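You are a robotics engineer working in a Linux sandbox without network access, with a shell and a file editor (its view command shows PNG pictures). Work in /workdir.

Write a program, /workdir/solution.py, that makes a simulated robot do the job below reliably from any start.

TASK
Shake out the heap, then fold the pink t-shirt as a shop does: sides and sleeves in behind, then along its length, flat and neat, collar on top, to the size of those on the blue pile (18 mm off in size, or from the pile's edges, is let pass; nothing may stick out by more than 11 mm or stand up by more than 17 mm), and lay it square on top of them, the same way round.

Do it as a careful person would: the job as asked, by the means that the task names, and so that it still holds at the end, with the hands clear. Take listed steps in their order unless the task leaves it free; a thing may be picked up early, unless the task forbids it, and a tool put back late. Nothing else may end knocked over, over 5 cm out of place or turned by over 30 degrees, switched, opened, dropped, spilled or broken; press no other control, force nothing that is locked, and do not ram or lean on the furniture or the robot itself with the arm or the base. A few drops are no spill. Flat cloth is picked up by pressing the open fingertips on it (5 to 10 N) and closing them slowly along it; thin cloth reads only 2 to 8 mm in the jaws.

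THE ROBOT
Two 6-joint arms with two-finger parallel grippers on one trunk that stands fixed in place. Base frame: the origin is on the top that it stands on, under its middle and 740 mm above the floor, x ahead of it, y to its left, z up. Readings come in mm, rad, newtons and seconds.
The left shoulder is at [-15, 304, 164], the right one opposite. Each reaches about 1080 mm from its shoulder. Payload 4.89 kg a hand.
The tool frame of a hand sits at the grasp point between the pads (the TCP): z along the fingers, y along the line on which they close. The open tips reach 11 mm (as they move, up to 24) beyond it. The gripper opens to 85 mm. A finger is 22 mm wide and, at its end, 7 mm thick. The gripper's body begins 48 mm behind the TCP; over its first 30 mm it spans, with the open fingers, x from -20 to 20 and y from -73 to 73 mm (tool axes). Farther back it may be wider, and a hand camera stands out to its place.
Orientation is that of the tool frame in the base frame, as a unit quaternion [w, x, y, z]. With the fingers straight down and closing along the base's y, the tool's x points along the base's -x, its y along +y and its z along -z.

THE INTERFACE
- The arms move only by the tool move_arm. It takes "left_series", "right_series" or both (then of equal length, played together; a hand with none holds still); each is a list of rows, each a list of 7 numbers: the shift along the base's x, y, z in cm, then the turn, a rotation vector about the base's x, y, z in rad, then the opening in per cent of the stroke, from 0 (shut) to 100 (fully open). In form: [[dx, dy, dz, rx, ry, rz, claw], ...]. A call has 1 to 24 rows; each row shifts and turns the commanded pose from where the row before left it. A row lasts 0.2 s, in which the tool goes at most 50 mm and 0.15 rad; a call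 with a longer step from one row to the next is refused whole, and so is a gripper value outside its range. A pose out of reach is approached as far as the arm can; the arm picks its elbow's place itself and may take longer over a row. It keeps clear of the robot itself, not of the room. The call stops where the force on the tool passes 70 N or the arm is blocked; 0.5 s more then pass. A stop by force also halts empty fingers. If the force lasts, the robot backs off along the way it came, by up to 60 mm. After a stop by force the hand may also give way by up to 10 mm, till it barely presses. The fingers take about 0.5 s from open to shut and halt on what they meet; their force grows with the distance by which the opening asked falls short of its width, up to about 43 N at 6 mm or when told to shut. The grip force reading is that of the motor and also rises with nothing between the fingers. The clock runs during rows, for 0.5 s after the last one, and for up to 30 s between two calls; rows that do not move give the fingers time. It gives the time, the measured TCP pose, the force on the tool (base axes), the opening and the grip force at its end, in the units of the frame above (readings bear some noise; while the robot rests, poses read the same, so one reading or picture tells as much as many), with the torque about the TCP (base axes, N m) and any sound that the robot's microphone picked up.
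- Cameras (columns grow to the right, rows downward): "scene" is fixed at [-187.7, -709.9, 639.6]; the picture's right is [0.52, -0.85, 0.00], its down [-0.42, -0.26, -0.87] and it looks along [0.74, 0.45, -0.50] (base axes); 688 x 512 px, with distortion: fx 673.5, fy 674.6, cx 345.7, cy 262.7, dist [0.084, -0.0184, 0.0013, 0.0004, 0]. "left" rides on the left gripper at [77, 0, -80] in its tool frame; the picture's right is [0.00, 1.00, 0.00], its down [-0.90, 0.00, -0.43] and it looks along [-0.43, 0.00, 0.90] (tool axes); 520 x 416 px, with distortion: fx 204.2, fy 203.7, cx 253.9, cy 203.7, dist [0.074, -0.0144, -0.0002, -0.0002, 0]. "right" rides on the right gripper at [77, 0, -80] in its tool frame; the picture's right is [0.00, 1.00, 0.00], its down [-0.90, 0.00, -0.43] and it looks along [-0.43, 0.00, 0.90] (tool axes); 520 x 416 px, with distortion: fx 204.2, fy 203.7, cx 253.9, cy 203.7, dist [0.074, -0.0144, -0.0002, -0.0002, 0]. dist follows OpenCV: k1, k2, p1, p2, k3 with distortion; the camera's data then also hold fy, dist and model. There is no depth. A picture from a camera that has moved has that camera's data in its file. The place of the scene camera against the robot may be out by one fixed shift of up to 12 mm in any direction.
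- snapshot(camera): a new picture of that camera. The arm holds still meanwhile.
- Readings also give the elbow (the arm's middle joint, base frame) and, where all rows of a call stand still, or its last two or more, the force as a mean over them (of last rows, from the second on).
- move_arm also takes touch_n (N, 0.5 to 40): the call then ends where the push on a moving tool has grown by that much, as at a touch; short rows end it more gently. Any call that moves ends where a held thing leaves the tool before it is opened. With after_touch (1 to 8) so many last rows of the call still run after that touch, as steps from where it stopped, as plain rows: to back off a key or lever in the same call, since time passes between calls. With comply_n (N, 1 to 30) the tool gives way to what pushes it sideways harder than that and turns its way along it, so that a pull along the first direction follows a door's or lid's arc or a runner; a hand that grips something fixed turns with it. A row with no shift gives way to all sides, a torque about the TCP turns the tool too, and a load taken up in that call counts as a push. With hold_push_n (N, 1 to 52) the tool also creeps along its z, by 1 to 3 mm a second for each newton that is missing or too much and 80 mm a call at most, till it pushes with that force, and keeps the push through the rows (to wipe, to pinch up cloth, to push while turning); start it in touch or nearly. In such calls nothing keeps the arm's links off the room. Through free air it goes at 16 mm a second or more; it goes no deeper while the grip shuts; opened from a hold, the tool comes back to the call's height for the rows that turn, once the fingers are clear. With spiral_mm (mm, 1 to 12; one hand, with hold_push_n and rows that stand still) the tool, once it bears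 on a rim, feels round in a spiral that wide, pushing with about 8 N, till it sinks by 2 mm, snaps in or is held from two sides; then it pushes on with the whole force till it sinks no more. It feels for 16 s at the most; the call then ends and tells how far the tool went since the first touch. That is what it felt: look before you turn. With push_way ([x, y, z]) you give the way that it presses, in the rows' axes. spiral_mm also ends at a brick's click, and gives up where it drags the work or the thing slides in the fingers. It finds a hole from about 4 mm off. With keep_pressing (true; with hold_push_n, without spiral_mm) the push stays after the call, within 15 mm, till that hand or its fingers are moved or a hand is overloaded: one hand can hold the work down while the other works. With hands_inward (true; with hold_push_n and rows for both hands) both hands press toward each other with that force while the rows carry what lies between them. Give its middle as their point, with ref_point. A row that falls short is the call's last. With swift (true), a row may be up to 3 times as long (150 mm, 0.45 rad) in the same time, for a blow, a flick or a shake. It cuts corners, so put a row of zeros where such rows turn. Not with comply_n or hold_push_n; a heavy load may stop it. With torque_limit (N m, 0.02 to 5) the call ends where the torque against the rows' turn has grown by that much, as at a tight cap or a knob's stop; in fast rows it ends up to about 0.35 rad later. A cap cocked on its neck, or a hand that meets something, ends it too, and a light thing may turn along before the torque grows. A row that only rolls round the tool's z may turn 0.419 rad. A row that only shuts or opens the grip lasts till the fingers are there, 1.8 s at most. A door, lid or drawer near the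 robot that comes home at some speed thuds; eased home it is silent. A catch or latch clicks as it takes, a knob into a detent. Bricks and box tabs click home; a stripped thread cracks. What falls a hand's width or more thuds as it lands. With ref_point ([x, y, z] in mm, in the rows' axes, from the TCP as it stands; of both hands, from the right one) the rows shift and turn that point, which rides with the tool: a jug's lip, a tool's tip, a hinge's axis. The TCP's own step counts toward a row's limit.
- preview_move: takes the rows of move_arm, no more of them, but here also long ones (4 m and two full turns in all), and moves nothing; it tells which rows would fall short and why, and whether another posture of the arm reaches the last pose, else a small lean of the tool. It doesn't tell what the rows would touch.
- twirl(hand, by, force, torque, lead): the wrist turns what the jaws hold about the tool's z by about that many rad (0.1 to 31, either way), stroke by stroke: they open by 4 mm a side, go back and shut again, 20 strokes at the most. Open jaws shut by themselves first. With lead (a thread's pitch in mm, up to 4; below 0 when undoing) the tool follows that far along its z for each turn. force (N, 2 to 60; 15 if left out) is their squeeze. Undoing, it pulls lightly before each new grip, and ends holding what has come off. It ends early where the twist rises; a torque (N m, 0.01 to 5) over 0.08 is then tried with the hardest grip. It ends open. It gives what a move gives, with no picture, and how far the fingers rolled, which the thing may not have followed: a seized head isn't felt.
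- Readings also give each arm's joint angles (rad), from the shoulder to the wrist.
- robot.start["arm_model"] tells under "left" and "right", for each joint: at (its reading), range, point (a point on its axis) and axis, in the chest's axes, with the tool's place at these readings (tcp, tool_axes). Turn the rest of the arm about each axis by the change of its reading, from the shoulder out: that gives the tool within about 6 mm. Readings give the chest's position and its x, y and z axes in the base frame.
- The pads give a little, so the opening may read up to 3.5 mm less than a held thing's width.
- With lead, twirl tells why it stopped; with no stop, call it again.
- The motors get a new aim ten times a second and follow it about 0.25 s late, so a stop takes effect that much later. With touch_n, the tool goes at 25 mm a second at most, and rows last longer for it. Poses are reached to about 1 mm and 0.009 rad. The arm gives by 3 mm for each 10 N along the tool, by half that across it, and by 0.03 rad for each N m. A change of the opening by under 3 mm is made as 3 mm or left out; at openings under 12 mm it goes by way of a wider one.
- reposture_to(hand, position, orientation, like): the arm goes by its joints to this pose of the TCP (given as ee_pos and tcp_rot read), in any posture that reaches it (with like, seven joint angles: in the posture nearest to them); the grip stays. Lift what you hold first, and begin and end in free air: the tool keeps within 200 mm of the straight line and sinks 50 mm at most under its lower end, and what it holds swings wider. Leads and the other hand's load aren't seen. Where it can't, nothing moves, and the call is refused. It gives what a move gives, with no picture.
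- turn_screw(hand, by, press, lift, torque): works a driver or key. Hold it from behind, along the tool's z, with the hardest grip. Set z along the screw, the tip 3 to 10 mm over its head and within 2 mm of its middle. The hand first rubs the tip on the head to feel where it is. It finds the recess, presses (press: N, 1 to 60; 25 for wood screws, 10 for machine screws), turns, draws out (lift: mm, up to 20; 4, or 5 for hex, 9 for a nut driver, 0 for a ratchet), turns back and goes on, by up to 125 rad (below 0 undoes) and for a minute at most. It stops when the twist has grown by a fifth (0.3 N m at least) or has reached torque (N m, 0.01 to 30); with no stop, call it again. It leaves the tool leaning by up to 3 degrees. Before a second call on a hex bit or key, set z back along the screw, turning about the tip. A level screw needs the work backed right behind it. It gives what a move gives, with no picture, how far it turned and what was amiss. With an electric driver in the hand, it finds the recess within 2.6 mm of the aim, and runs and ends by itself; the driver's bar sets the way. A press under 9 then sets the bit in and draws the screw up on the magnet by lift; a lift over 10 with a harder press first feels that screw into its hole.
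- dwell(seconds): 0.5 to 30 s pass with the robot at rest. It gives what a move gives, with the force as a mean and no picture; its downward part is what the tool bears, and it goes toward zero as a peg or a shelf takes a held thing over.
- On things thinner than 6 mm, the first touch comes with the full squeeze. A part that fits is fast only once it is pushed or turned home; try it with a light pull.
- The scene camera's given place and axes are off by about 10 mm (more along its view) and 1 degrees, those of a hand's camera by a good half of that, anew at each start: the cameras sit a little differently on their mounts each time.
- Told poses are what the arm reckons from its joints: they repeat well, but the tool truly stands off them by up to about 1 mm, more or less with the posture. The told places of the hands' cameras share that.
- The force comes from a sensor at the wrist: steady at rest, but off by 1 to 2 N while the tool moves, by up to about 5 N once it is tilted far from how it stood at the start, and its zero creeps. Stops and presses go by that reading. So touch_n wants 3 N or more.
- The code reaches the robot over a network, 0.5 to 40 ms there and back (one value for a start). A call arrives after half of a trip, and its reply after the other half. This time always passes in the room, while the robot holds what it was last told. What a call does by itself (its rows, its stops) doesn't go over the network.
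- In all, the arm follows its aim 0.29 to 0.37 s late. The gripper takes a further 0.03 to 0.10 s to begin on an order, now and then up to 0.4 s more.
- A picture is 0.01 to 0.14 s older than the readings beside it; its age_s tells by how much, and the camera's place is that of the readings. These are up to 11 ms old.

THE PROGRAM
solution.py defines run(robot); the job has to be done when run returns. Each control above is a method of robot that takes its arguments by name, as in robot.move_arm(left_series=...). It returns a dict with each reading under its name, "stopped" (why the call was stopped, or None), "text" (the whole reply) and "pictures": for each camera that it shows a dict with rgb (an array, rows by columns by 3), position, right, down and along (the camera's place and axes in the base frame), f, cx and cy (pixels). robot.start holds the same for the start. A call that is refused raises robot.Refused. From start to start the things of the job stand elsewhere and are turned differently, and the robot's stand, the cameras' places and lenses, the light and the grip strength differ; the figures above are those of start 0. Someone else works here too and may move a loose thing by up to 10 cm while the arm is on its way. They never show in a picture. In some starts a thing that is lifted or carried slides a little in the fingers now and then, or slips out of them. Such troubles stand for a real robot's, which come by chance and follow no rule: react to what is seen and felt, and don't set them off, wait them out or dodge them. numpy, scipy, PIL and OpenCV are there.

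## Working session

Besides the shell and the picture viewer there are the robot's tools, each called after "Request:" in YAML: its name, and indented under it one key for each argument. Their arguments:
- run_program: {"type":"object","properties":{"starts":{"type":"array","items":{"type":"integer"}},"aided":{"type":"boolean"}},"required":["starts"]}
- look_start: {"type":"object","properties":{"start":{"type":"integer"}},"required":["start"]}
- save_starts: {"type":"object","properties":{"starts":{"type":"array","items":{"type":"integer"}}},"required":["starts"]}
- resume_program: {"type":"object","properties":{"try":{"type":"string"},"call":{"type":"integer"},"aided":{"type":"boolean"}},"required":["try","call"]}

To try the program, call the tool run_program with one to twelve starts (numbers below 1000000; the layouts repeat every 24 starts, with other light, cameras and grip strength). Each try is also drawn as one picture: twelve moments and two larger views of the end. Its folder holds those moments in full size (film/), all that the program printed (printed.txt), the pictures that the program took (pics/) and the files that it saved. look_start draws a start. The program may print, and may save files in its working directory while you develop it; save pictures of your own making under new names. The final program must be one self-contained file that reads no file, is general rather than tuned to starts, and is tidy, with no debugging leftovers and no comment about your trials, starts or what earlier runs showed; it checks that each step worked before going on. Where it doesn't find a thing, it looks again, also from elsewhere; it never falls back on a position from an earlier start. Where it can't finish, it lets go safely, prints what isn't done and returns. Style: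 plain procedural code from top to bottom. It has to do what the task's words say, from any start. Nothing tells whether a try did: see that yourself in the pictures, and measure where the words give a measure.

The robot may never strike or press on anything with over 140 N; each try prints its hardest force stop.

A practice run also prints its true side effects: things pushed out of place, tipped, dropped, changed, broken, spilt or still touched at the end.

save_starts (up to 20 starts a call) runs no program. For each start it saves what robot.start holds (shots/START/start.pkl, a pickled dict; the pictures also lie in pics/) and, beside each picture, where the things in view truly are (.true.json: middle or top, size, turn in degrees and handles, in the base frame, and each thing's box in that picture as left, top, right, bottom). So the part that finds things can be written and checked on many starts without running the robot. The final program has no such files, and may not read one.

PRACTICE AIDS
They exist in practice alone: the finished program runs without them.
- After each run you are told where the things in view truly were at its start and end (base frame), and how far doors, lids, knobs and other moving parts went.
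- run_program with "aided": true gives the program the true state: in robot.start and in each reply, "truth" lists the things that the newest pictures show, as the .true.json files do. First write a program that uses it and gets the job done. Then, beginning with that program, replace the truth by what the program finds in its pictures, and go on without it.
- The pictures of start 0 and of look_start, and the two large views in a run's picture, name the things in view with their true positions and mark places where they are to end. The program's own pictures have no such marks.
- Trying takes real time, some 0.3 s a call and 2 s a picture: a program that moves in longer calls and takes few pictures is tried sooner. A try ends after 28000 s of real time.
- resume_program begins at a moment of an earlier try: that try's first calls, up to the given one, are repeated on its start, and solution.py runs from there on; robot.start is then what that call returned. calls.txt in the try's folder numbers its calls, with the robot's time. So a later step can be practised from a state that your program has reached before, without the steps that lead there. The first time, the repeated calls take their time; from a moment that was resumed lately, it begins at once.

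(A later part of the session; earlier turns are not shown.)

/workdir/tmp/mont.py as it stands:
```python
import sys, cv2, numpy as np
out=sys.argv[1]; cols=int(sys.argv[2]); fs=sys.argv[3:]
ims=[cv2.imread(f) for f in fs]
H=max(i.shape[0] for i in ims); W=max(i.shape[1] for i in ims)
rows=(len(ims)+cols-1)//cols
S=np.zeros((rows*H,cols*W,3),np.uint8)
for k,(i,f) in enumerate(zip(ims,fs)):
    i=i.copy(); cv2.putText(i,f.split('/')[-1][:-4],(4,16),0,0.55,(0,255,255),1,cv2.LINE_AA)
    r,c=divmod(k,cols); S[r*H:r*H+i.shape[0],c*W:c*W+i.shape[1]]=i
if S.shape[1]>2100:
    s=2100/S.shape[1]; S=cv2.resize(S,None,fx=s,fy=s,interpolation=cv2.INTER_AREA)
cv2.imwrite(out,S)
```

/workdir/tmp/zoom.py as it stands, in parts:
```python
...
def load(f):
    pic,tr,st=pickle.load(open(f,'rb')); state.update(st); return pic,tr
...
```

View /workdir/tmp/m.png

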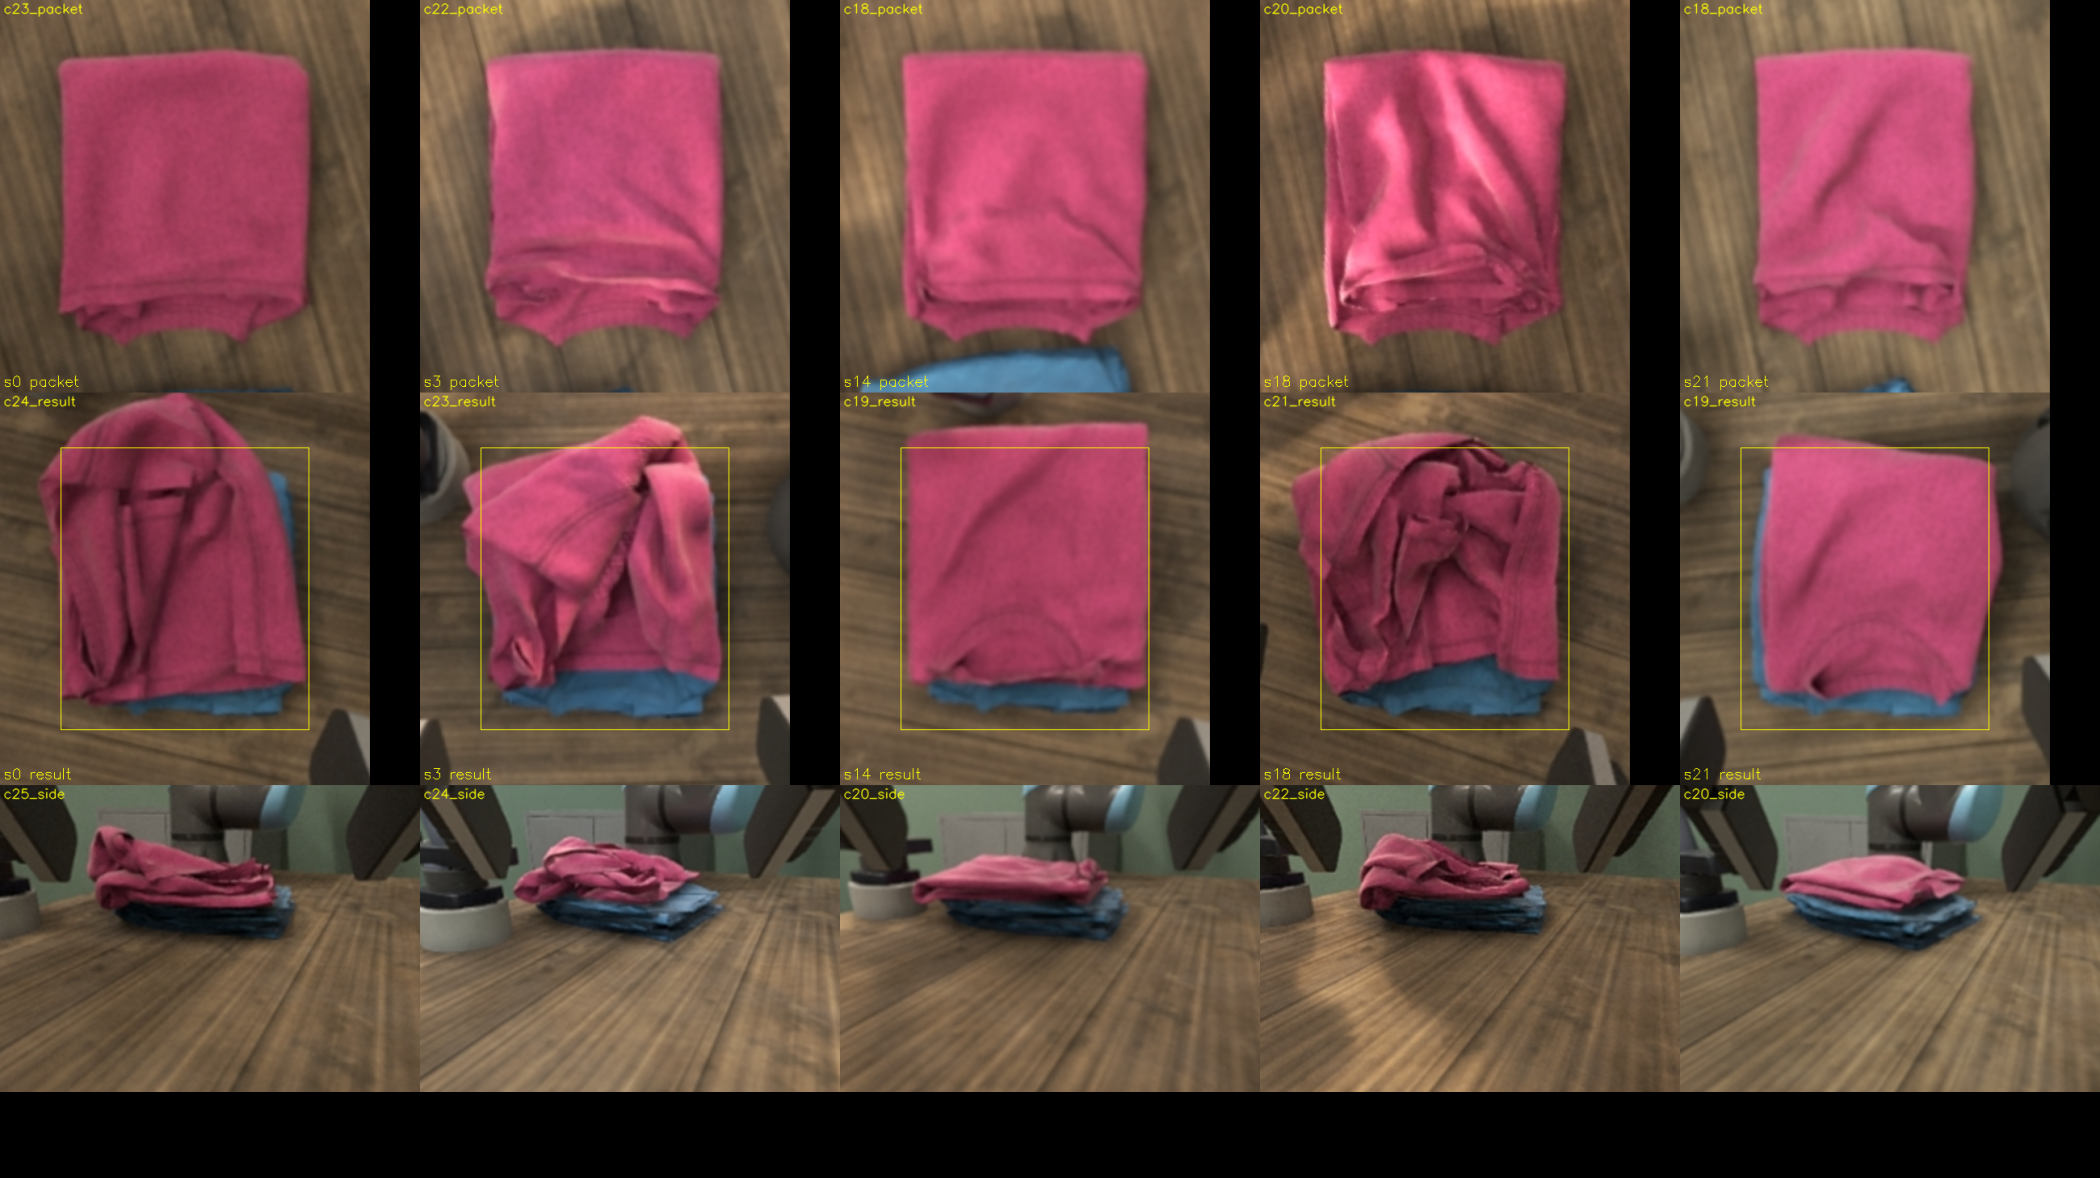

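```bash
cd /workdir/runs; for s in 0 3 14 18 21; do echo "=== $s"; grep -v TRUTH 027_start$s/log.txt | tail -17 | head -14| cut -c1-200; done; grep -v TRUTH 026_start0/log.txt | tail -14 | cut -c1-200; cat 027_start14/calls.txt | cut -c1-150 | tail -50
```

```text
=== 0
[2446s t=240.4] L[ 450 -388   46] F[0.1 0.3 0.2] w44.4 g0.1 R[ 292 -432   49] F[-0.2 -0.6  0.2] w43.5 g0.1 
[2451s t=241.5] L[ 450 -387   26] F[-0.7  0.9  7.7] w44.7 g1.5 R[ 292 -432   26] F[-3.3 -0.3 12. ] w44.4 g2.8 
[2530s t=251.9] L[348  10  46] F[-0.7 -0.1  0.6] w4.3 g8.9 R[185 -33  46] F[-1.1  0.3  0.2] w4.1 g12.5 
[2538s t=252.8] L[348  10  46] F[-0.8  0.1  0.9] w4.3 g9.3 R[185 -33  47] F[-0.9  0.3  0.3] w4.1 g12.1 
[2556s t=255.2] L[338  51 116] F[-0.3  0.3 -0.4] w20.3 g0.0 R[175   7 117] F[-0.1 -0.2 -0.5] w20.0 g0.1 
[2559s t=256.5] L[398 171 197] F[-1.   0.1 -0.5] w20.3 g0.1 R[196 -72 196] F[-0.5 -0.1 -0.3] w20.0 g0.0 
[2561s t=259.4] L[290 182 299] F[-0.1  0.1  0.9] w85.3 g0.0 R[332 -91 330] F[-0.7 -0.9 -0.1] w85.3 g0.0 
[2566s t=263.3] L[339  47 119] F[-0.5  0.   0.4] w50.5 g0.1 R[166  -6 119] F[-0.4 -0.6  0.5] w50.5 g0.0 
[2568s t=264.4] L[339  47  49] F[-0.6 -0.5  0.1] w50.5 g0.0 R[167  -7  49] F[-0.6  0.6 -0.2] w50.5 g0.0 
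[2574s t=265.4] L[340  46  26] F[-0.4  1.2  7.4] w50.8 g1.5 R[166  -6  25] F[-0.5 -0.1  2.9] w50.5 g0.2 
[2621s t=269.7] L[ 392 -135  263] F[-0.6  0.  -0.5] w2.9 g41.3 R[ 220 -188  263] F[-0.5  0.2 -1.2] w6.4 g31.1 
[2662s t=274.4] L[365 314 292] F[-0.3 -0.2 -0.4] w2.3 g40.0 R[406 136 292] F[-1.  -0.3 -0.9] w6.1 g30.1 
[2710s t=280.0] L[237 281  99] F[-1.2  0.5  1.3] w2.3 g40.2 R[278 105  99] F[ 0.3 -2.5 -0.6] w6.1 g30.3 
[2718s t=281.1] L[263 290  79] F[-1.8  0.5  1.6] w2.3 g40.0 R[303 112  81] F[ 0.1 -2.5 -0.5] w6.1 g29.9 
=== 3
[2204s t=196.8] L[ 426 -400   47] F[-0.1  0.5 -0.3] w44.3 g0.0 R[ 271 -439   50] F[0.3 0.  0.5] w44.3 g0.0 
[2209s t=197.8] L[ 426 -400   25] F[-1.2  0.6  6.8] w44.8 g1.3 R[ 272 -439   26] F[ 0.  -0.1  5.3] w44.8 g0.6 
[2300s t=208.4] L[313   5  46] F[0.8 0.9 1.1] w3.2 g9.3 R[154 -39  47] F[ 0.1  0.7 -0.2] w3.2 g12.6 
[2309s t=209.2] L[313   5  46] F[0.7 0.6 0.9] w3.2 g10.0 R[154 -40  47] F[0.3 0.7 0. ] w3.2 g12.2 
[2325s t=211.7] L[302  46 116] F[ 0.1  0.  -0.9] w20.0 g0.0 R[143   0 117] F[ 0.3  0.3 -0.4] w20.5 g0.0 
[2326s t=212.9] L[362 166 196] F[ 0.7  0.7 -0.2] w20.0 g0.0 R[164 -79 197] F[ 0.2  0.2 -0.7] w20.5 g0.0 
[2328s t=215.7] L[241 183 299] F[0.5 0.6 0.2] w85.3 g0.0 R[ 302 -101  331] F[ 0.2  0.9 -0.7] w84.8 g0.0 
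[2334s t=219.5] L[305  39 119] F[0.7 0.8 0.6] w50.5 g0.0 R[142  -6 120] F[0.  0.3 0.3] w50.0 g0.0 
[2337s t=220.5] L[304  39  49] F[0.7 0.7 0.4] w50.5 g0.0 R[142  -6  50] F[0.6 0.5 0.1] w50.0 g0.0 
[2344s t=221.5] L[305  39  26] F[0.2 1.4 5.8] w50.8 g1.1 R[142  -6  26] F[0.1 0.4 2.3] w50.0 g0.7 
[2432s t=229.7] L[ 356 -144  265] F[0.6 0.2 0.1] w2.4 g30.8 R[ 193 -189  264] F[ 0.6  0.9 -1.5] w4.3 g18.5 
[2459s t=233.3] L[316 264 294] F[ 0.3 -0.3 -0.5] w2.4 g30.6 R[312  94 295] F[-0.4 -0.5 -0.8] w4.3 g18.5 
[2511s t=238.8] L[170 261 108] F[-0.8  0.   0.8] w2.4 g31.2 R[167  91 109] F[-2.3  0.4  0. ] w4.1 g30.8 
[2524s t=240.1] L[211 267  81] F[-0.4  0.4  0.5] w2.4 g30.2 R[207  95  80] F[-0.8  0.9 -0.2] w4.1 g31.3 
=== 14
[1716s t=145.9] L[ 449 -454   51] F[ 0.4 -0.4  0.2] w44.0 g0.1 R[ 294 -494   54] F[ 1.5 -1.9  0.1] w44.0 g0.0 
[1727s t=147.0] L[ 449 -454   30] F[0.1 1.3 6.3] w44.4 g0.9 R[ 295 -494   31] F[-0.1  2.   9.7] w45.6 g2.0 
[1863s t=157.7] L[348 -55  46] F[ 0.5 -0.1  0.5] w2.4 g6.5 R[189 -94  46] F[ 0.7 -0.4 -0.2] w3.6 g4.3 
[1873s t=158.6] L[348 -55  46] F[ 0.6 -0.1  0.7] w2.4 g7.2 R[189 -95  46] F[ 0.7 -0.5  0.1] w3.6 g4.2 
[1899s t=161.1] L[338 -14 115] F[ 0.5 -0.3 -0.1] w19.6 g0.1 R[179 -54 116] F[ 0.4 -0.1 -0.9] w19.6 g0.0 
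[1900s t=162.4] L[398 106 195] F[ 0.4  0.  -0.3] w19.6 g0.0 R[ 199 -134  196] F[ 0.6 -0.4 -0.3] w19.6 g0.1 
[1903s t=165.3] L[300  90 299] F[ 0.6 -0.4  0.8] w85.2 g0.1 R[ 331 -161  329] F[ 0.4 -0.8 -0.8] w85.2 g0.1 
[1909s t=169.2] L[342 -25 119] F[ 0.6  0.  -0.1] w50.4 g0.0 R[175 -70 119] F[ 1.  -0.7  0.3] w50.0 g0.0 
[1913s t=170.2] L[344 -26  51] F[ 1.9 -1.6  4.9] w50.4 g0.0 R[175 -68  49] F[ 0.7 -0.4 -0.3] w50.0 g0.0 
[1927s t=171.3] L[343 -26  27] F[ 1.8 -1.9  8.8] w50.8 g0.3 R[175 -69  26] F[ 0.3 -1.3  4.7] w50.4 g1.8 
[1997s t=175.2] L[ 388 -208  261] F[ 0.  -0.6 -0.3] w4.0 g28.6 R[ 222 -252  261] F[-0.2 -0.4 -0.6] w4.8 g29.1 
[2071s t=179.7] L[377 204 290] F[ 0.1 -0.7 -0.1] w4.0 g28.8 R[412  33 291] F[ 0.  -0.3 -0.6] w4.0 g28.8 
[2146s t=185.3] L[247 178  98] F[ 0.4 -0.8  2. ] w4.4 g28.7 R[283   6  98] F[-0.5 -1.  -0.2] w4.0 g28.7 
[2160s t=186.4] L[274 184  79] F[ 0.5 -1.1  2.2] w4.4 g28.6 R[309  11  80] F[ 0.2 -1.  -0.7] w4.0 g28.6 
=== 18
[2036s t=198.8] L[ 428 -416   49] F[ 0.2 -0.8  0.3] w44.0 g0.1 R[ 293 -458   50] F[ 0.4 -0.5  1. ] w44.0 g0.1 
[2046s t=200.1] L[ 428 -416   29] F[ 0.2  1.1 11.5] w44.8 g2.3 R[ 294 -458   28] F[-2.   3.6 15. ] w45.5 g3.4 
[2113s t=206.1] L[342 -19  46] F[-0.5 -0.6  1. ] w3.2 g32.7 R[200 -54  45] F[0.5 0.2 0.4] w2.8 g33.0 
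[2123s t=207.0] L[341 -19  46] F[-0.6 -0.6  1.2] w3.2 g32.7 R[200 -54  45] F[0.3 0.1 0.5] w2.8 g32.8 
[2146s t=209.5] L[331  22 115] F[ 0.4 -0.8 -0.1] w20.5 g0.0 R[190 -13 115] F[-0.6  0.7  0.1] w19.5 g0.1 
[2149s t=210.8] L[391 143 195] F[-0.1 -1.2  0. ] w20.5 g0.1 R[211 -93 194] F[0.  0.  0.4] w19.5 g0.0 
[2151s t=213.8] L[304 156 298] F[ 0.5  0.2 -2. ] w85.2 g0.1 R[ 332 -121  328] F[ 0.4 -0.1  0.1] w85.2 g0.0 
[2157s t=217.8] L[344  15 118] F[-0.2 -0.3  0.7] w50.5 g0.1 R[181 -28 118] F[ 0.  -0.4  1.3] w50.5 g0.1 
[2160s t=218.9] L[344  14  48] F[ 0.6 -0.7  0.8] w50.5 g0.2 R[181 -28  48] F[ 0.1  0.  -0.4] w50.5 g0.1 
[2169s t=220.0] L[344  14  25] F[ 0.  -0.3  6.5] w50.8 g1.6 R[181 -28  25] F[-0.7  0.6  5.8] w50.8 g1.1 
[2270s t=228.3] L[ 388 -170  263] F[-0.6 -0.4 -0.8] w2.5 g32.9 R[ 224 -212  262] F[ 0.5  0.8 -0.5] w5.5 g23.0 
[2305s t=232.9] L[367 298 292] F[ 0.1 -0.7 -0.6] w2.5 g32.8 R[422 134 292] F[ 0.1 -0.1 -0.2] w5.5 g23.1 
[2367s t=238.6] L[242 256  98] F[-0.5  0.8 -0.8] w2.5 g32.6 R[297  92  97] F[ 0.  -0.6  0.7] w5.2 g22.6 
[2380s t=239.7] L[268 265  79] F[ 0.3  1.1 -0.2] w2.5 g32.6 R[322 100  79] F[-0.7 -0.8  1.1] w5.2 g23.1 
=== 21
[1625s t=134.1] L[ 399 -398   49] F[-0.6 -0.1 -0.5] w44.0 g0.1 R[ 258 -426   49] F[ 0.3  0.5 -0.8] w44.8 g0.0 
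[1634s t=135.2] L[ 400 -398   26] F[-0.9  0.3  3.5] w44.0 g0.7 R[ 259 -426   27] F[-2.4  1.  11.5] w45.2 g1.9 
[1768s t=145.8] L[301   2  48] F[-0.7 -0.1  0.4] w2.8 g25.6 R[158 -32  47] F[-0.1 -0.1  0.1] w3.2 g14.3 
[1779s t=146.7] L[301   2  48] F[-0.8  0.2  0.4] w2.8 g25.8 R[158 -32  46] F[-0.4  0.   0.2] w3.2 g14.8 
[1816s t=149.1] L[292  43 117] F[-0.6 -0.3 -0.6] w19.6 g0.1 R[148   8 116] F[-0.4 -0.1 -0.4] w20.4 g0.0 
[1819s t=150.3] L[351 162 198] F[-1.1 -0.2 -0.3] w19.6 g0.1 R[169 -71 197] F[-0.5  0.   0. ] w20.4 g0.0 
[1821s t=153.2] L[240 192 300] F[-0.6 -0.6 -1.9] w84.8 g0.0 R[302 -99 330] F[ 0.4  0.2 -1.2] w85.2 g0.0 
[1828s t=157.0] L[293  37 120] F[-0.7  0.   0. ] w50.0 g0.0 R[149   5 120] F[-0.1 -0.2  0.4] w50.0 g0.1 
[1835s t=158.0] L[293  37  50] F[-0.6 -0.3  0.3] w50.0 g0.0 R[149   6  50] F[-0.2  0.2  0.2] w50.0 g0.2 
[1850s t=159.1] L[293  37  26] F[-1.4 -0.1  5.3] w50.0 g0.7 R[150   6  26] F[-0.5  0.3  6.2] w50.4 g1.5 
[1938s t=164.2] L[ 334 -148  264] F[-1.3  0.  -0.7] w3.2 g40.8 R[ 190 -180  265] F[-0.2  0.2 -0.9] w4.0 g40.7 
[1992s t=167.7] L[346 247 294] F[-0.6 -0.9 -0.1] w3.2 g40.6 R[331  98 294] F[ 0.   0.  -0.4] w4.0 g41.3 
[2077s t=173.2] L[214 258 100] F[-0.8 -1.7 -2.4] w3.2 g41.4 R[200 109  98] F[ 1.   0.7 -0.9] w4.0 g41.5 
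[2094s t=174.2] L[242 259  81] F[-1.7 -1.3 -2.7] w3.2 g40.6 R[227 108  80] F[ 0.7  1.2 -0.7] w4.0 g40.2 
[96s t=158.6] L[315  50  48] F[-0.8  0.3  0.8] w4.1 g7.8 R[166   3  47] F[ 0.1 -0.1 -0.2] w4.9 g6.9 
[115s t=161.1] L[302  90 117] F[-0.5  0.4 -0.2] w20.0 g0.1 R[154  43 117] F[-0.5  0.7 -0.5] w19.7 g0.1 
[118s t=162.3] L[362 210 197] F[-0.5 -0.3 -0.4] w20.0 g0.0 R[173 -37 197] F[-0.1 -0.3 -0.9] w19.7 g0.1 
[120s t=165.2] L[399 401 350] F[-0.2 -0.6 -0.1] w85.3 g0.0 R[297 -37 330] F[-0.3 -0.9 -0.6] w84.7 g0.0 
[126s t=168.8] L[312  71 121] F[-0.4  0.3  0.2] w46.4 g0.0 R[159  23 121] F[ 0.2 -0.2 -0.4] w46.1 g0.0 
[129s t=169.9] L[312  72  50] F[-0.7  0.4  0.5] w46.4 g0.0 R[159  23  50] F[-0.5  0.1  0.1] w46.1 g0.0 
[137s t=170.9] L[313  70  28] F[-0.1 -1.7  7. ] w46.4 g0.0 R[160  23  26] F[0.1 0.  3.4] w46.1 g1.0 
[264s t=179.9] L[361 -92 263] F[-0.9  0.1 -0.5] w4.9 g42.4 R[ 208 -139  262] F[-0.1  0.2 -0.7] w4.9 g43.1 
[337s t=184.4] L[368 307 292] F[ 0.2 -0.6 -0.2] w4.3 g43.2 R[404 149 292] F[-0.2  0.2 -0.4] w4.9 g43.1 
[395s t=190.0] L[260 281  91] F[-1.5 -0.1  1.4] w4.3 g42.6 R[296 122  90] F[ 0.7 -2.4 -1. ] w4.9 g43.0 
[404s t=190.9] L[273 285  81] F[-1.9  0.4  1.5] w4.3 g43.3 R[309 126  82] F[ 0.6 -2.1 -0.3] w4.9 g43.0 
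[419s t=193.5] L[341 301 172] F[-1.   0.8  1.2] w26.4 g0.0 R[377 142 172] F[ 1.2 -2.3 -1.3] w25.5 g0.1 
[421s t=196.9] L[220 901 341] F[-0.1  0.   0.3] w85.3 g0.3 R[231 184 331] F[ 0.4 -1.5 -0.9] w85.3 g0.1 
[425s t=199.7] L[220 901 341] F[-0.2  0.1  0. ] w85.3 g0.0 R[ 371 -146  131] F[ 0.5 -1.8 -0.1] w85.3 g0.0 
144 141.0 s preview_move
145 141.0 s preview_move
146 141.0 s preview_move
147 141.0 s preview_move
148 141.1 s preview_move
149 141.1 s preview_move
150 141.1 s preview_move
151 141.1 s preview_move
152 141.1 s preview_move
153 141.1 s preview_move
154 141.1 s preview_move
155 141.1 s preview_move
156 141.1 s preview_move
157 141.1 s preview_move
158 141.1 s preview_move
159 141.1 s preview_move
160 141.1 s preview_move
161 141.1 s preview_move
162 141.1 s preview_move
163 141.1 s preview_move
164 141.1 s preview_move
165 141.1 s preview_move
166 141.1 s preview_move
167 141.1 s preview_move
168 144.8 s move_arm
169 145.9 s move_arm
170 147.0 s move_arm
171 157.7 s move_arm
172 158.6 s move_arm
173 161.1 s move_arm
174 162.4 s move_arm
175 165.3 s move_arm
176 165.3 s snapshot
177 165.4 s snapshot
178 165.5 s preview_move
179 169.2 s move_arm
180 170.2 s move_arm
181 171.3 s move_arm
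182 175.2 s move_arm
183 179.7 s move_arm
184 179.7 s snapshot
185 179.7 s snapshot
186 179.8 s preview_move
187 185.3 s move_arm
188 186.4 s move_arm
189 189.1 s move_arm
190 192.5 s move_arm
191 192.5 s snapshot
192 195.2 s move_arm
193 195.2 s snapshot
```

```bash
cd /workdir/runs; python3 ../tmp/mont.py ../tmp/m.png 6 $(for s in 0 3 14 18 21 22; do ls 027_start$s/c*_strip.png; done); ls 027_start14; grep -n "t=9[0-9]\|t=8[0-9]" 027_start0/log.txt | cut -c1-250;  grep -n "t=9[0-9]\|t=8[0-9]" 027_start3/log.txt | cut -c1-250
```

```text
c14_front.png
c15_back.png
c16_strip.png
c18_packet.png
c19_result.png
c20_side.png
calls.txt
film
film.png
log.txt
o10_line.png
o11_line.png
o12_diag.png
o13_flat.png
o13_pick.png
o14_flat.png
o14_pick.png
o15_flap.png
o15_flat.png
o16_hem.png
o18_packet.png
p01.pkl
p02.pkl
p03.pkl
p04.pkl
p05.pkl
p06.pkl
p07.pkl
p08.pkl
p09.pkl
p10.pkl
p11.pkl
p12.pkl
p13.pkl
p14.pkl
p15.pkl
p16.pkl
p17.pkl
p18.pkl
p19.pkl
p20.pkl
pics
printed.txt
s18_hang.png
solution.py
34:[1134s t=81.2] L[442 165 523] F[-0.2 -1.  -0.6] w4.1 g13.4 R[ 442 -245  523] F[-0.2  1.1 -0.3] w3.2 g12.7 
35:[1184s t=86.3] L[177 -10  35] F[ 0.9 -0.5  0.3] w4.1 g12.9 R[ 284 -408   34] F[ 0.3  0.3 -0.7] w3.2 g12.9 
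36:[1199s t=88.3] L[192  -6 105] F[ 0.1  0.3 -0.5] w29.9 g0.0 R[ 298 -404  104] F[ 0.2 -0.6 -0.5] w30.4 g0.0 
37:[1201s t=90.6] L[401 399 350] F[0.3 0.1 0.1] w85.3 g0.0 R[412 -70 470] F[-0.3 -0.6  0.1] w85.3 g0.2 
39:[1205s t=93.2] L[399  70  48] F[-0.1  0.2  0.3] w34.5 g0.1 R[ 502 -332   48] F[-0.1  0.3  0.2] w34.5 g0.1 
40:[1212s t=94.3] L[399  70  25] F[-1.5  1.3  9. ] w34.5 g1.0 R[ 502 -331   23] F[0.4 0.1 0.3] w34.5 g0.0 
41:[1236s t=96.6] L[399  70  27] F[ 0.  -0.2  2.6] w3.2 g43.5 R[ 503 -332   24] F[-0.4 -0.4  1.4] w0.0 g34.8 ['stopped in row 5 (right hand): the force on the tool passed its limit at 70 N (the readings are from after the stop); the commanded pose is
42:[1256s t=99.0] L[400 400 349] F[ 0.2  0.2 -0.3] w85.3 g0.0 R[412 -70 470] F[ 0.2 -1.1 -0.4] w85.3 g0.0 
37:[1067s t=82.1] L[400 400 350] F[ 0.6 -0.6 -0.5] w85.3 g0.0 R[364 -70 470] F[ 0.1  0.1 -0.5] w85.3 g0.1 
39:[1070s t=84.5] L[404  58  49] F[-0.3  0.2  0.3] w34.3 g0.1 R[ 480 -353   49] F[ 0.5 -0.8 -0.1] w33.5 g0.0 
40:[1075s t=85.4] L[404  58  25] F[-0.5  0.5  3.6] w34.8 g0.2 R[ 480 -352   24] F[0.1 0.7 0.7] w33.5 g0.1 
41:[1167s t=94.2] L[394 132 453] F[ 0.1  0.  -0.8] w3.5 g18.3 R[ 394 -280  453] F[ 0.9  0.3 -0.3] w0.0 g7.6 
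42:[1193s t=96.2] L[401 401 350] F[ 0.  -0.4  0. ] w84.8 g0.0 R[363 -70 470] F[0.1 0.2 0.1] w85.3 g0.0 
44:[1199s t=98.1] L[420 451 331] F[ 0.   0.5 -0.8] w84.8 g0.1 R[369 104 203] F[-0.3 -0.1  0.2] w85.3 g0.1 
45:[1205s t=99.3] L[420 450 331] F[ 0.3  0.4 -0.4] w84.8 g0.1 R[370 104  46] F[0.4 0.4 0.9] w50.5 g0.0 
```

View /workdir/tmp/m.png

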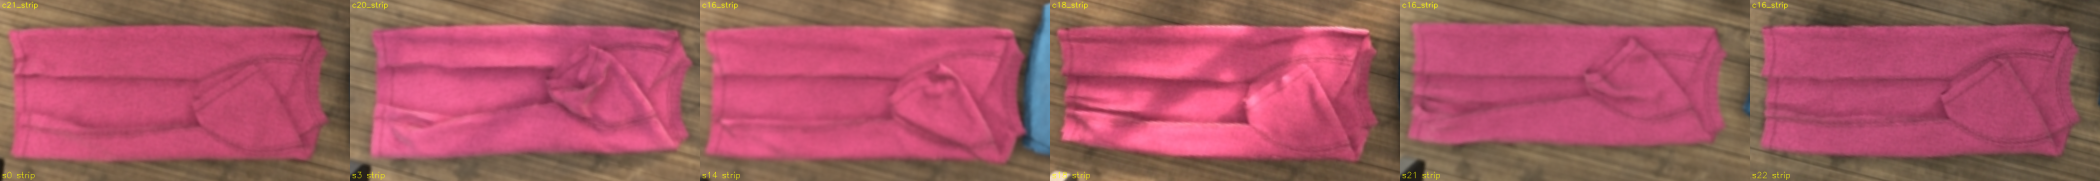

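```bash
cd /workdir/runs; python3 ../tmp/mont.py ../tmp/m.png 2 $(for s in 0 3 14 18; do ls 027_start$s/s*_hang.png; done); grep -v preview 027_start14/calls.txt | tail -45 | tr '\n' ';'; ls 027_start14/film
```

```text
41 82.0 s move_arm;42 91.1 s move_arm;43 93.8 s move_arm;44 98.9 s move_arm;45 100.8 s move_arm;46 103.2 s move_arm;47 103.2 s snapshot;48 105.7 s move_arm;49 106.8 s move_arm;50 115.7 s move_arm;51 118.4 s move_arm;52 123.6 s move_arm;53 125.5 s move_arm;54 127.8 s move_arm;55 127.8 s snapshot;56 130.4 s move_arm;57 131.5 s move_arm;58 135.4 s move_arm;59 138.3 s move_arm;60 140.6 s move_arm;61 140.6 s snapshot;168 144.8 s move_arm;169 145.9 s move_arm;170 147.0 s move_arm;171 157.7 s move_arm;172 158.6 s move_arm;173 161.1 s move_arm;174 162.4 s move_arm;175 165.3 s move_arm;176 165.3 s snapshot;177 165.4 s snapshot;179 169.2 s move_arm;180 170.2 s move_arm;181 171.3 s move_arm;182 175.2 s move_arm;183 179.7 s move_arm;184 179.7 s snapshot;185 179.7 s snapshot;187 185.3 s move_arm;188 186.4 s move_arm;189 189.1 s move_arm;190 192.5 s move_arm;191 192.5 s snapshot;192 195.2 s move_arm;193 195.2 s snapshot;00_0s.png
01_13s.png
02_25s.png
03_54s.png
04_68s.png
05_81s.png
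06_99s.png
07_116s.png
08_130s.png
09_158s.png
10_180s.png
11_195s.png
```

View /workdir/tmp/m.png

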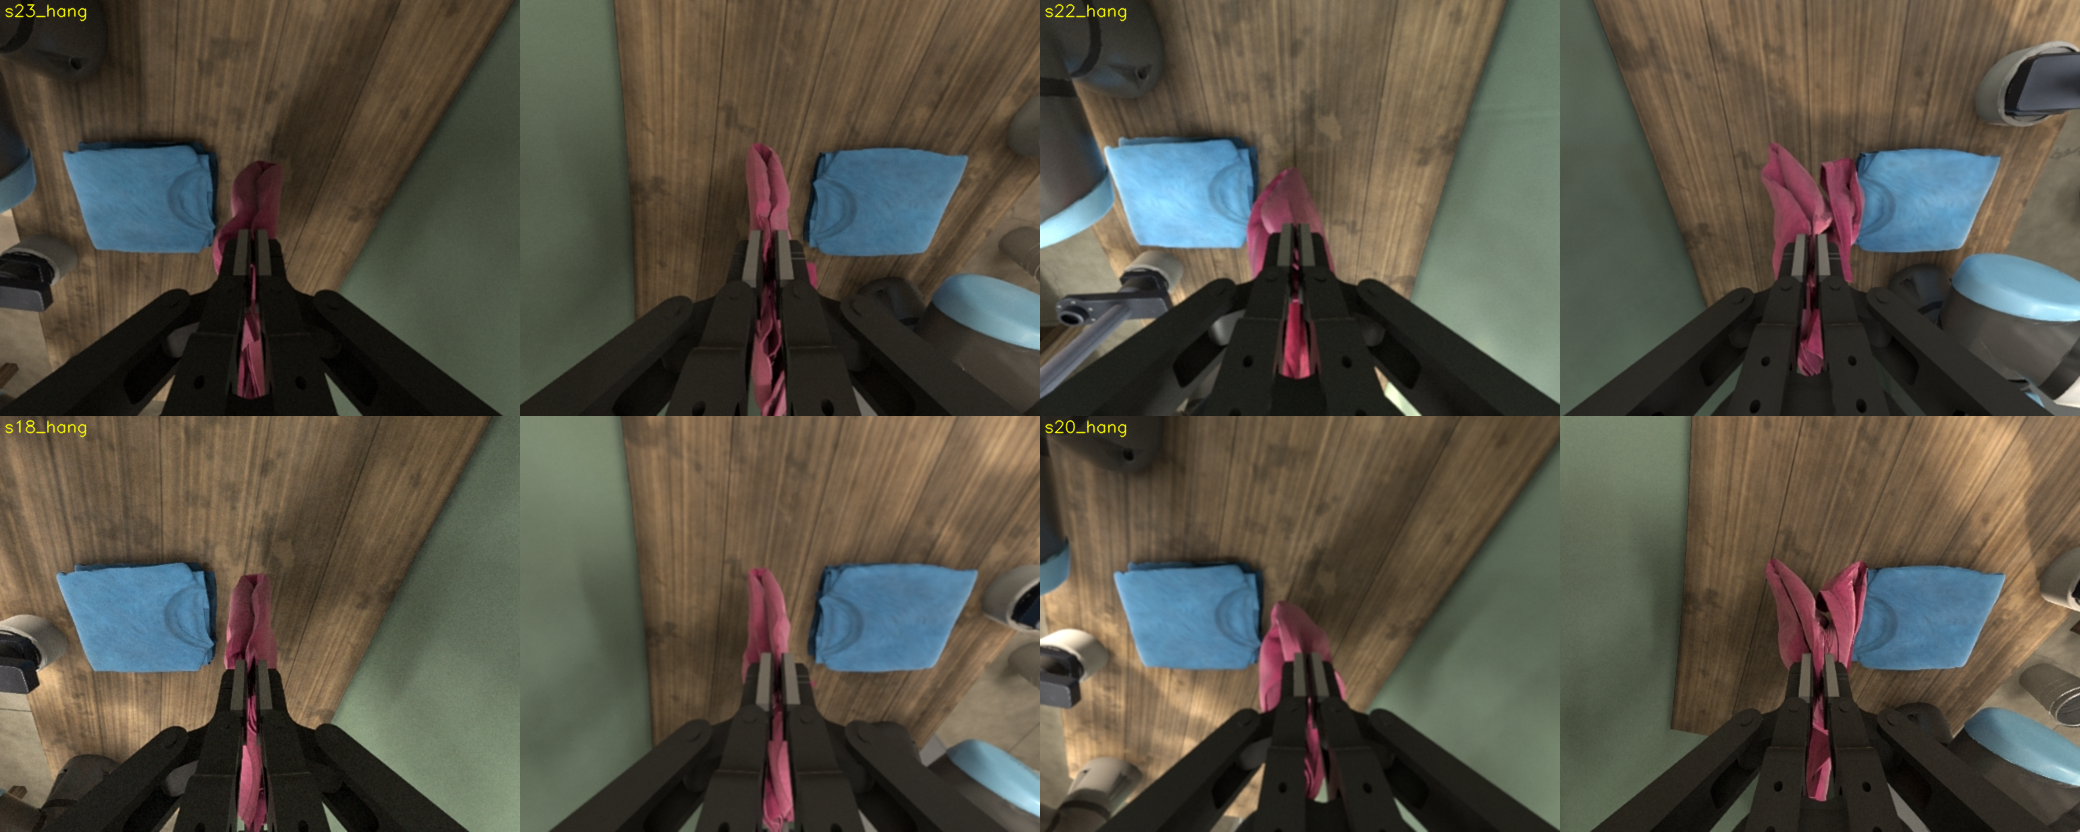

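```bash
cd /workdir/runs; ls 027_start0/film 027_start0/pics | tail -25; python3 - <<'E'
import cv2,glob,numpy as np
a=[cv2.imread(f) for f in ['027_start0/c24_result.png','027_start18/c21_result.png','027_start14/c19_result.png']]
a=[cv2.resize(x,None,fx=1.4,fy=1.4,interpolation=cv2.INTER_CUBIC) for x in a]
f=[cv2.imread(x) for x in sorted(glob.glob('027_start0/film/*'))[-3:]]
f=[cv2.resize(x,(a[0].shape[1],int(x.shape[0]*a[0].shape[1]/x.shape[1]))) for x in f]
cv2.imwrite('../tmp/m.png',np.vstack([np.hstack(a),np.hstack(f)]))
E
grep TRUTH 027_start0/log.txt | tail -5
```

```text
064_left.png
072_right.json
072_right.png
080_left.json
080_left.png
090_right.json
090_right.png
100_right.json
100_right.png
109_right.json
109_right.png
116_right.json
116_right.png
136_left.json
136_left.png
137_right.json
137_right.png
145_left.json
145_left.png
146_right.json
146_right.png
155_right.json
155_right.png
157_right.json
157_right.png
TRUTH 21 {'centre': [309.0, -166.0, 7.0], 'top_z': 27.0, 'own_corners': [[415.0, -389.0, 9.0], [336.0, -422.0, 8.0], [339.0, -32.0, 11.0], [241.0, -56.0, 13.0]], 'lies_open': 0.54, 'neck': [249.0, 44.0, 2.0]}
TRUTH 22 {'centre': [288.0, -85.0, 12.0], 'top_z': 46.0, 'own_corners': [[314.0, 28.0, 8.0], [214.0, 13.0, 19.0], [341.0, -36.0, 7.0], [242.0, -62.0, 9.0]], 'lies_open': 0.28, 'neck': [250.0, 38.0, 2.0]}
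TRUTH 23 {'centre': [288.0, -85.0, 12.0], 'top_z': 46.0, 'own_corners': [[314.0, 28.0, 8.0], [214.0, 13.0, 19.0], [341.0, -36.0, 7.0], [242.0, -62.0, 9.0]], 'lies_open': 0.28, 'neck': [250.0, 38.0, 2.0]}
TRUTH 24 {'centre': [161.0, 141.0, 59.0], 'top_z': 121.0, 'own_corners': [[257.0, 264.0, 63.0], [302.0, 171.0, 55.0], [159.0, 123.0, 97.0], [125.0, 158.0, 56.0]], 'lies_open': 0.28, 'neck': [237.0, 100.0, 76.0]}
TRUTH 25 {'centre': [161.0, 141.0, 59.0], 'top_z': 121.0, 'own_corners': [[257.0, 264.0, 63.0], [302.0, 171.0, 55.0], [159.0, 123.0, 97.0], [125.0, 158.0, 56.0]], 'lies_open': 0.28, 'neck': [237.0, 100.0, 76.0]}
```

View /workdir/tmp/m.png

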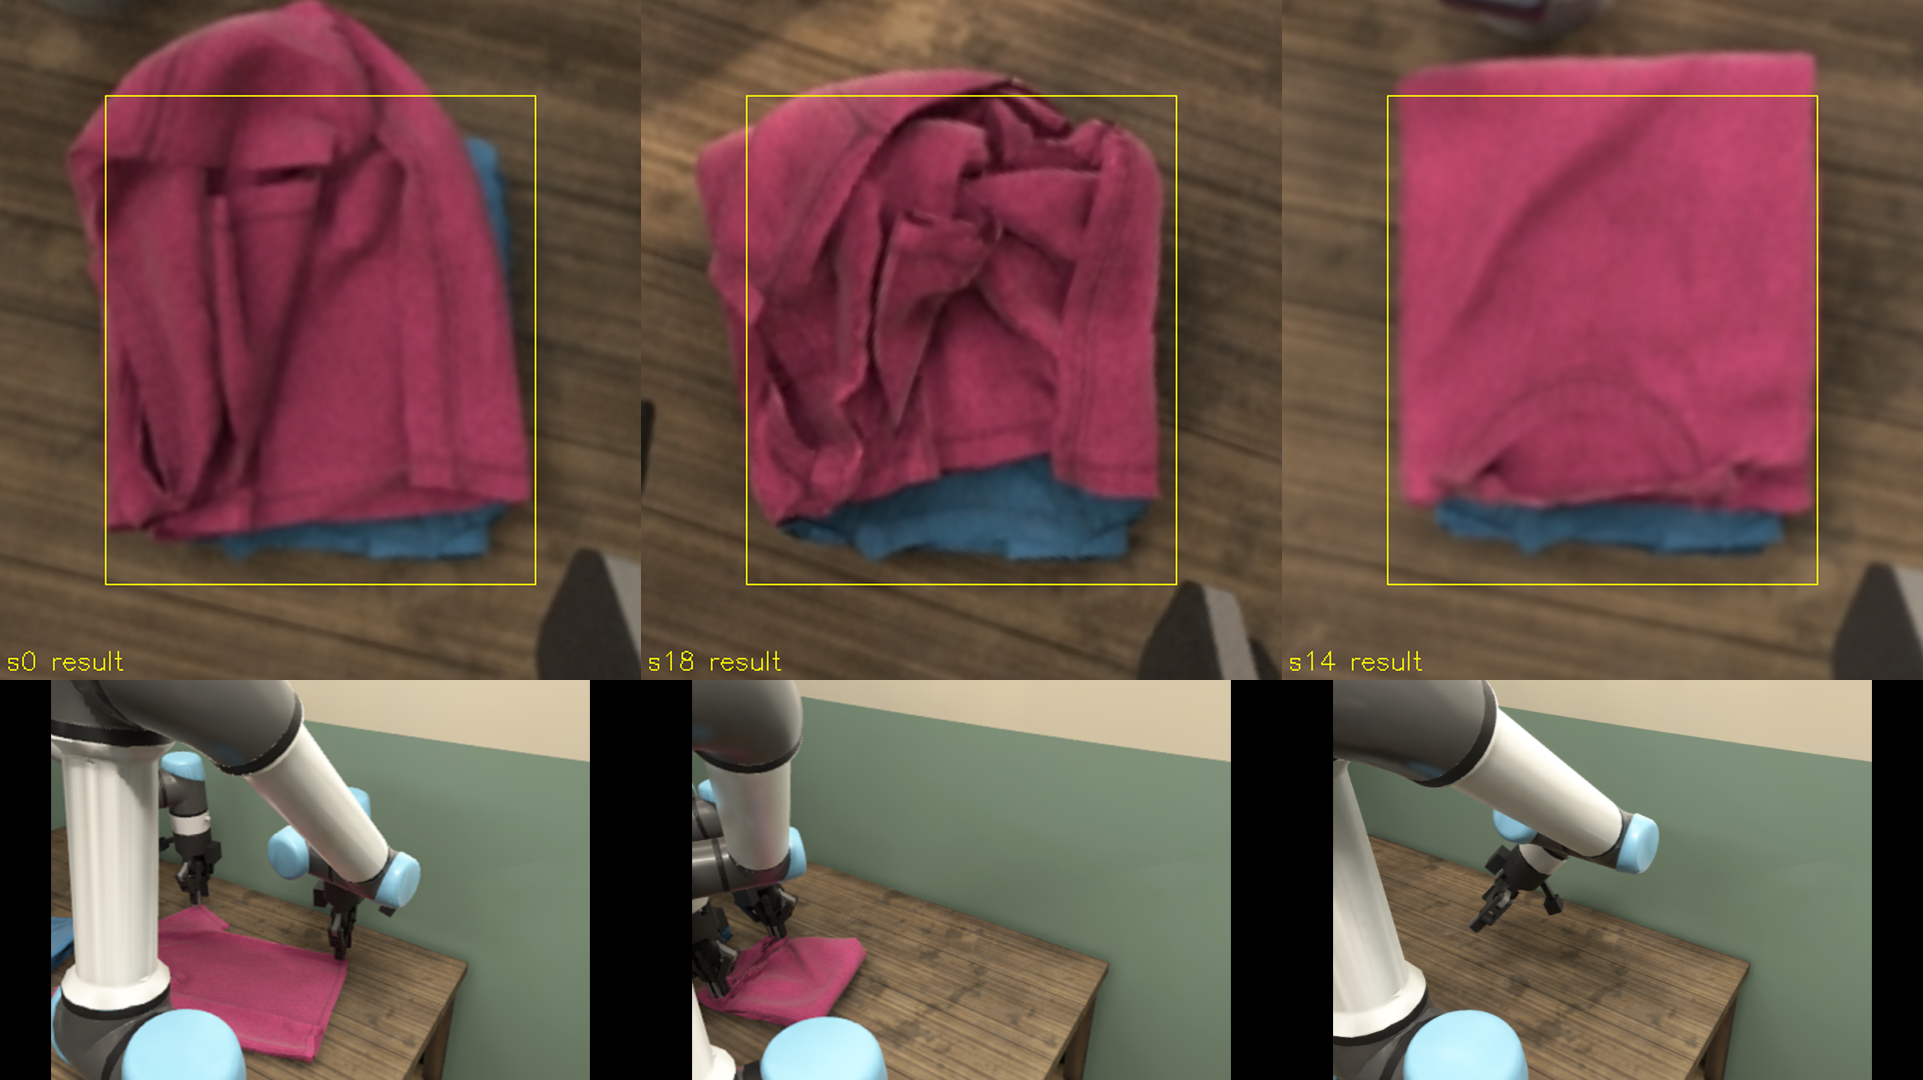

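```bash
cd /workdir/runs; ls | tr '\n' ' '; for r in 013 014 015 016 017 018 019 020 021 022 023 024 025 026; do d=$(ls -d ${r}_* | head -1); echo "== $d: $(ls $d | grep -E '^[cos][0-9]' | tr '\n' ' ' | cut -c1-260)"; done; grep -n "^def \|\"\"\"" ../steps.py | cut -c1-170
```

```text
002_start1 004_start0 005_start0 006_start1 006_start2 006_start7 006_start8 007_start11 007_start4 008_start14 009_start10 009_start13 009_start3 009_start6 010_start0 010_start1 010_start10 010_start11 010_start2 010_start3 010_start4 010_start5 010_start6 010_start7 010_start8 010_start9 011_start12 011_start13 011_start14 011_start15 011_start16 011_start17 011_start18 011_start19 011_start20 011_start21 011_start22 011_start23 012_start0 012_start14 012_start16 012_start18 012_start22 012_start3 012_start6 012_start9 013_start0 013_start1 013_start14 013_start16 013_start18 013_start2 013_start3 013_start5 013_start6 013_start7 013_start8 013_start9 014_start0 014_start1 014_start14 014_start16 014_start17 014_start21 014_start22 014_start23 014_start3 014_start5 014_start6 014_start9 015_start0 016_start0 016_start1 016_start2 016_start3 016_start4 016_start5 016_start6 016_start7 017_start0 017_start1 017_start10 017_start11 017_start2 017_start3 017_start4 017_start5 017_start6 017_start7 017_start8 017_start9 018_start0 019_start0 019_start1 019_start10 019_start11 019_start12 019_start13 019_start14 019_start2 019_start4 019_start6 019_start7 019_start8 020_start0 021_start0 022_start0 023_start0 023_start1 023_start10 023_start11 023_start12 023_start13 023_start14 023_start2 023_start4 023_start6 023_start7 023_start8 024_start0 025_start0 026_start0 027_start0 027_start1 027_start11 027_start14 027_start16 027_start18 027_start2 027_start21 027_start22 027_start3 027_start6 027_start9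 == 013_start0: o10_line.png o11_line.png o12_diag.png o13_pick.png o13_side.png o14_strip.png 
== 014_start0: 
== 015_start0: o22_pile.png o23_end.png o24_side.png 
== 016_start0: 
== 017_start0: 
== 018_start0: o21_mid.png 
== 019_start0: 
== 020_start0: 
== 021_start0: o21_mid.png 
== 022_start0: o21_mid.png 
== 023_start0: 
== 024_start0: c24_strip.png o21_flat.png o22_flat.png o23_flap.png 
== 025_start0: c32_packet.png c33_result.png c34_side.png o31_hem.png o32_packet.png s32_hang.png 
== 026_start0: c32_packet.png c33_result.png c34_side.png o31_hem.png o32_packet.png s32_hang.png 
5:def clear_of_base(hand, xy, rot, need=295.):
9:def far_end(mask, origin, inset=16.):
14:def draw_line(hand, closing, length):
24:def pair(x,yc,span,z,rots=(None,None),rows=1,yaw=0.):
27:def seq(*ws): return {h:[w[h] for w in ws] for h in HANDS}
28:def then(a,b):
32:def overview(name,z=4.):
37:def unfold(tilt):
69:def ridge(hand,u):
70:    """closing across u"""
74:def fold_line_hang(pic,T=106.):
85:def method_b(span):
90:def method_c(span):
100:def far_flap(pic,T=106.):
115:def restore(robot,f):
118:def box(mask,toward):
124:def park_left():
127:def over(xy,z=330):
130:def side_view(c,name):
134:def lay_on_pile(pile,tilt,hang=250.):
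142:def turned(hand,u): return Rot.from_rotvec([0,0,np.arctan2(u[1],u[0])])*inward(hand)
144:def wall_excess(point, rot, gap):
148:def in_reach(**ways):
153:def pick_middle(pic,toward,s_fold=229.,inset=32.,gap=40,push=7.):
166:def lay_two(pile,mid,a,span,leans=((0,0.2),(0,0)),end=-104,zend=41+34,wipe=20,hang=245.):
177:def inspect(pile):
191:def snap(name):
```

```bash
cd /workdir; python3 - <<'E'
import pickle,numpy as np
np.set_printoptions(precision=2,suppress=True)
s=pickle.load(open('shots/0/start.pkl','rb'))
for h in ('left','right'):
    m=s['arm_model'][h]
    print(h, {k:v for k,v in m.items() if k!='joints'})
    for j in m.get('joints',[]): print('  ',j)
E
grep -v TRUTH runs/027_start22/log.txt | tail -4 | cut -c1-300
```

```text
left {'at': [0.57701, 0.46042, 0.0, 1.09903, 1.55893, 1.56748, 0.57334], 'range': [[-2.96706, 2.96706], [-1.65806, 1.95477], [0.0, 0.0], [0.03491, 2.86234], [-1.15192, 4.76475], [-2.96706, 2.96706], [-3.05433, 3.05433]], 'point': [[60.0, 420.0, 0.0], [-15.3, 304.3, 0.0], [-15.3, 304.3, 0.0], [214.4, 311.1, 380.8], [542.9, 97.3, 385.3], [473.6, -9.1, 385.3], [557.2, -64.0, 285.3]], 'axis': [[0.0, 0.0, -1.0], [0.5456, 0.8381, 0.0], [0.0, 0.0, 0.0], [0.5456, 0.8381, 0.0], [-0.5456, -0.8381, 0.0], [0.8381, -0.5456, -0.0004], [0.0022, 0.0025, 1.0]], 'slides': [False, False, False, False, False, False, False], 'tcp': [556.9, -64.3, 143.2], 'tool_axes': [[-1.0, 0.0038, 0.0022], [0.0038, 1.0, -0.0025], [-0.0022, -0.0025, -1.0]]}
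right {'at': [-0.79674, -0.07871, 0.0, 1.84202, 1.76435, 1.57027, -0.79674], 'range': [[-2.96706, 2.96706], [-1.65806, 1.95477], [0.0, 0.0], [0.03491, 2.86234], [-1.15192, 4.76475], [-2.96706, 2.96706], [-3.05433, 3.05433]], 'point': [[60.0, -420.0, 0.0], [158.7, -323.5, 0.0], [158.7, -323.5, 0.0], [41.6, -391.2, 423.7], [310.6, -666.3, 348.7], [401.4, -577.6, 348.7], [471.5, -649.1, 248.9]], 'axis': [[0.0, 0.0, 1.0], [0.7151, 0.6991, 0.0], [0.0, 0.0, 0.0], [0.7151, 0.6991, 0.0], [-0.7151, -0.6991, 0.0], [-0.6991, 0.7151, -0.0011], [0.0011, -0.0005, -1.0]], 'slides': [False, False, False, False, False, False, False], 'tcp': [471.6, -649.2, 106.8], 'tool_axes': [[-1.0, 0.0, -0.0011], [0.0, 1.0, -0.0005], [0.0011, -0.0005, -1.0]]}
[1543s t=128.9] L[198 -56  35] F[ 0.3 -0.8  0.3] w2.9 g28.4 R[ 374 -364   34] F[ 0.3 -0.3  1.3] w3.6 g28.5 
[1580s t=132.0] L[157 -66 103] F[-0.1  0.6 -0.1] w19.5 g0.0 R[ 329 -374  101] F[ 0.   0.1 -0.4] w19.5 g0.0 
[1583s t=134.4] L[400 400 350] F[ 0.2 -0.3  0.4] w84.8 g0.0 R[ 249 -152  398] F[ 0.1  0.2 -0.2] w84.8 g0.1 
[1614s t=138.3] L[ 386 -331  140] F[-0.1  0.8  0.5] w44.5 g0.0 R[ 234 -405  135] F[-0.6 -0.1 -0.4] w43.9 g0.0 ['the left forearm leant on something, up to 55 N', 'stopped in row 15 (left hand): the arm was blocked; the commanded pose is now the measured one']
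```

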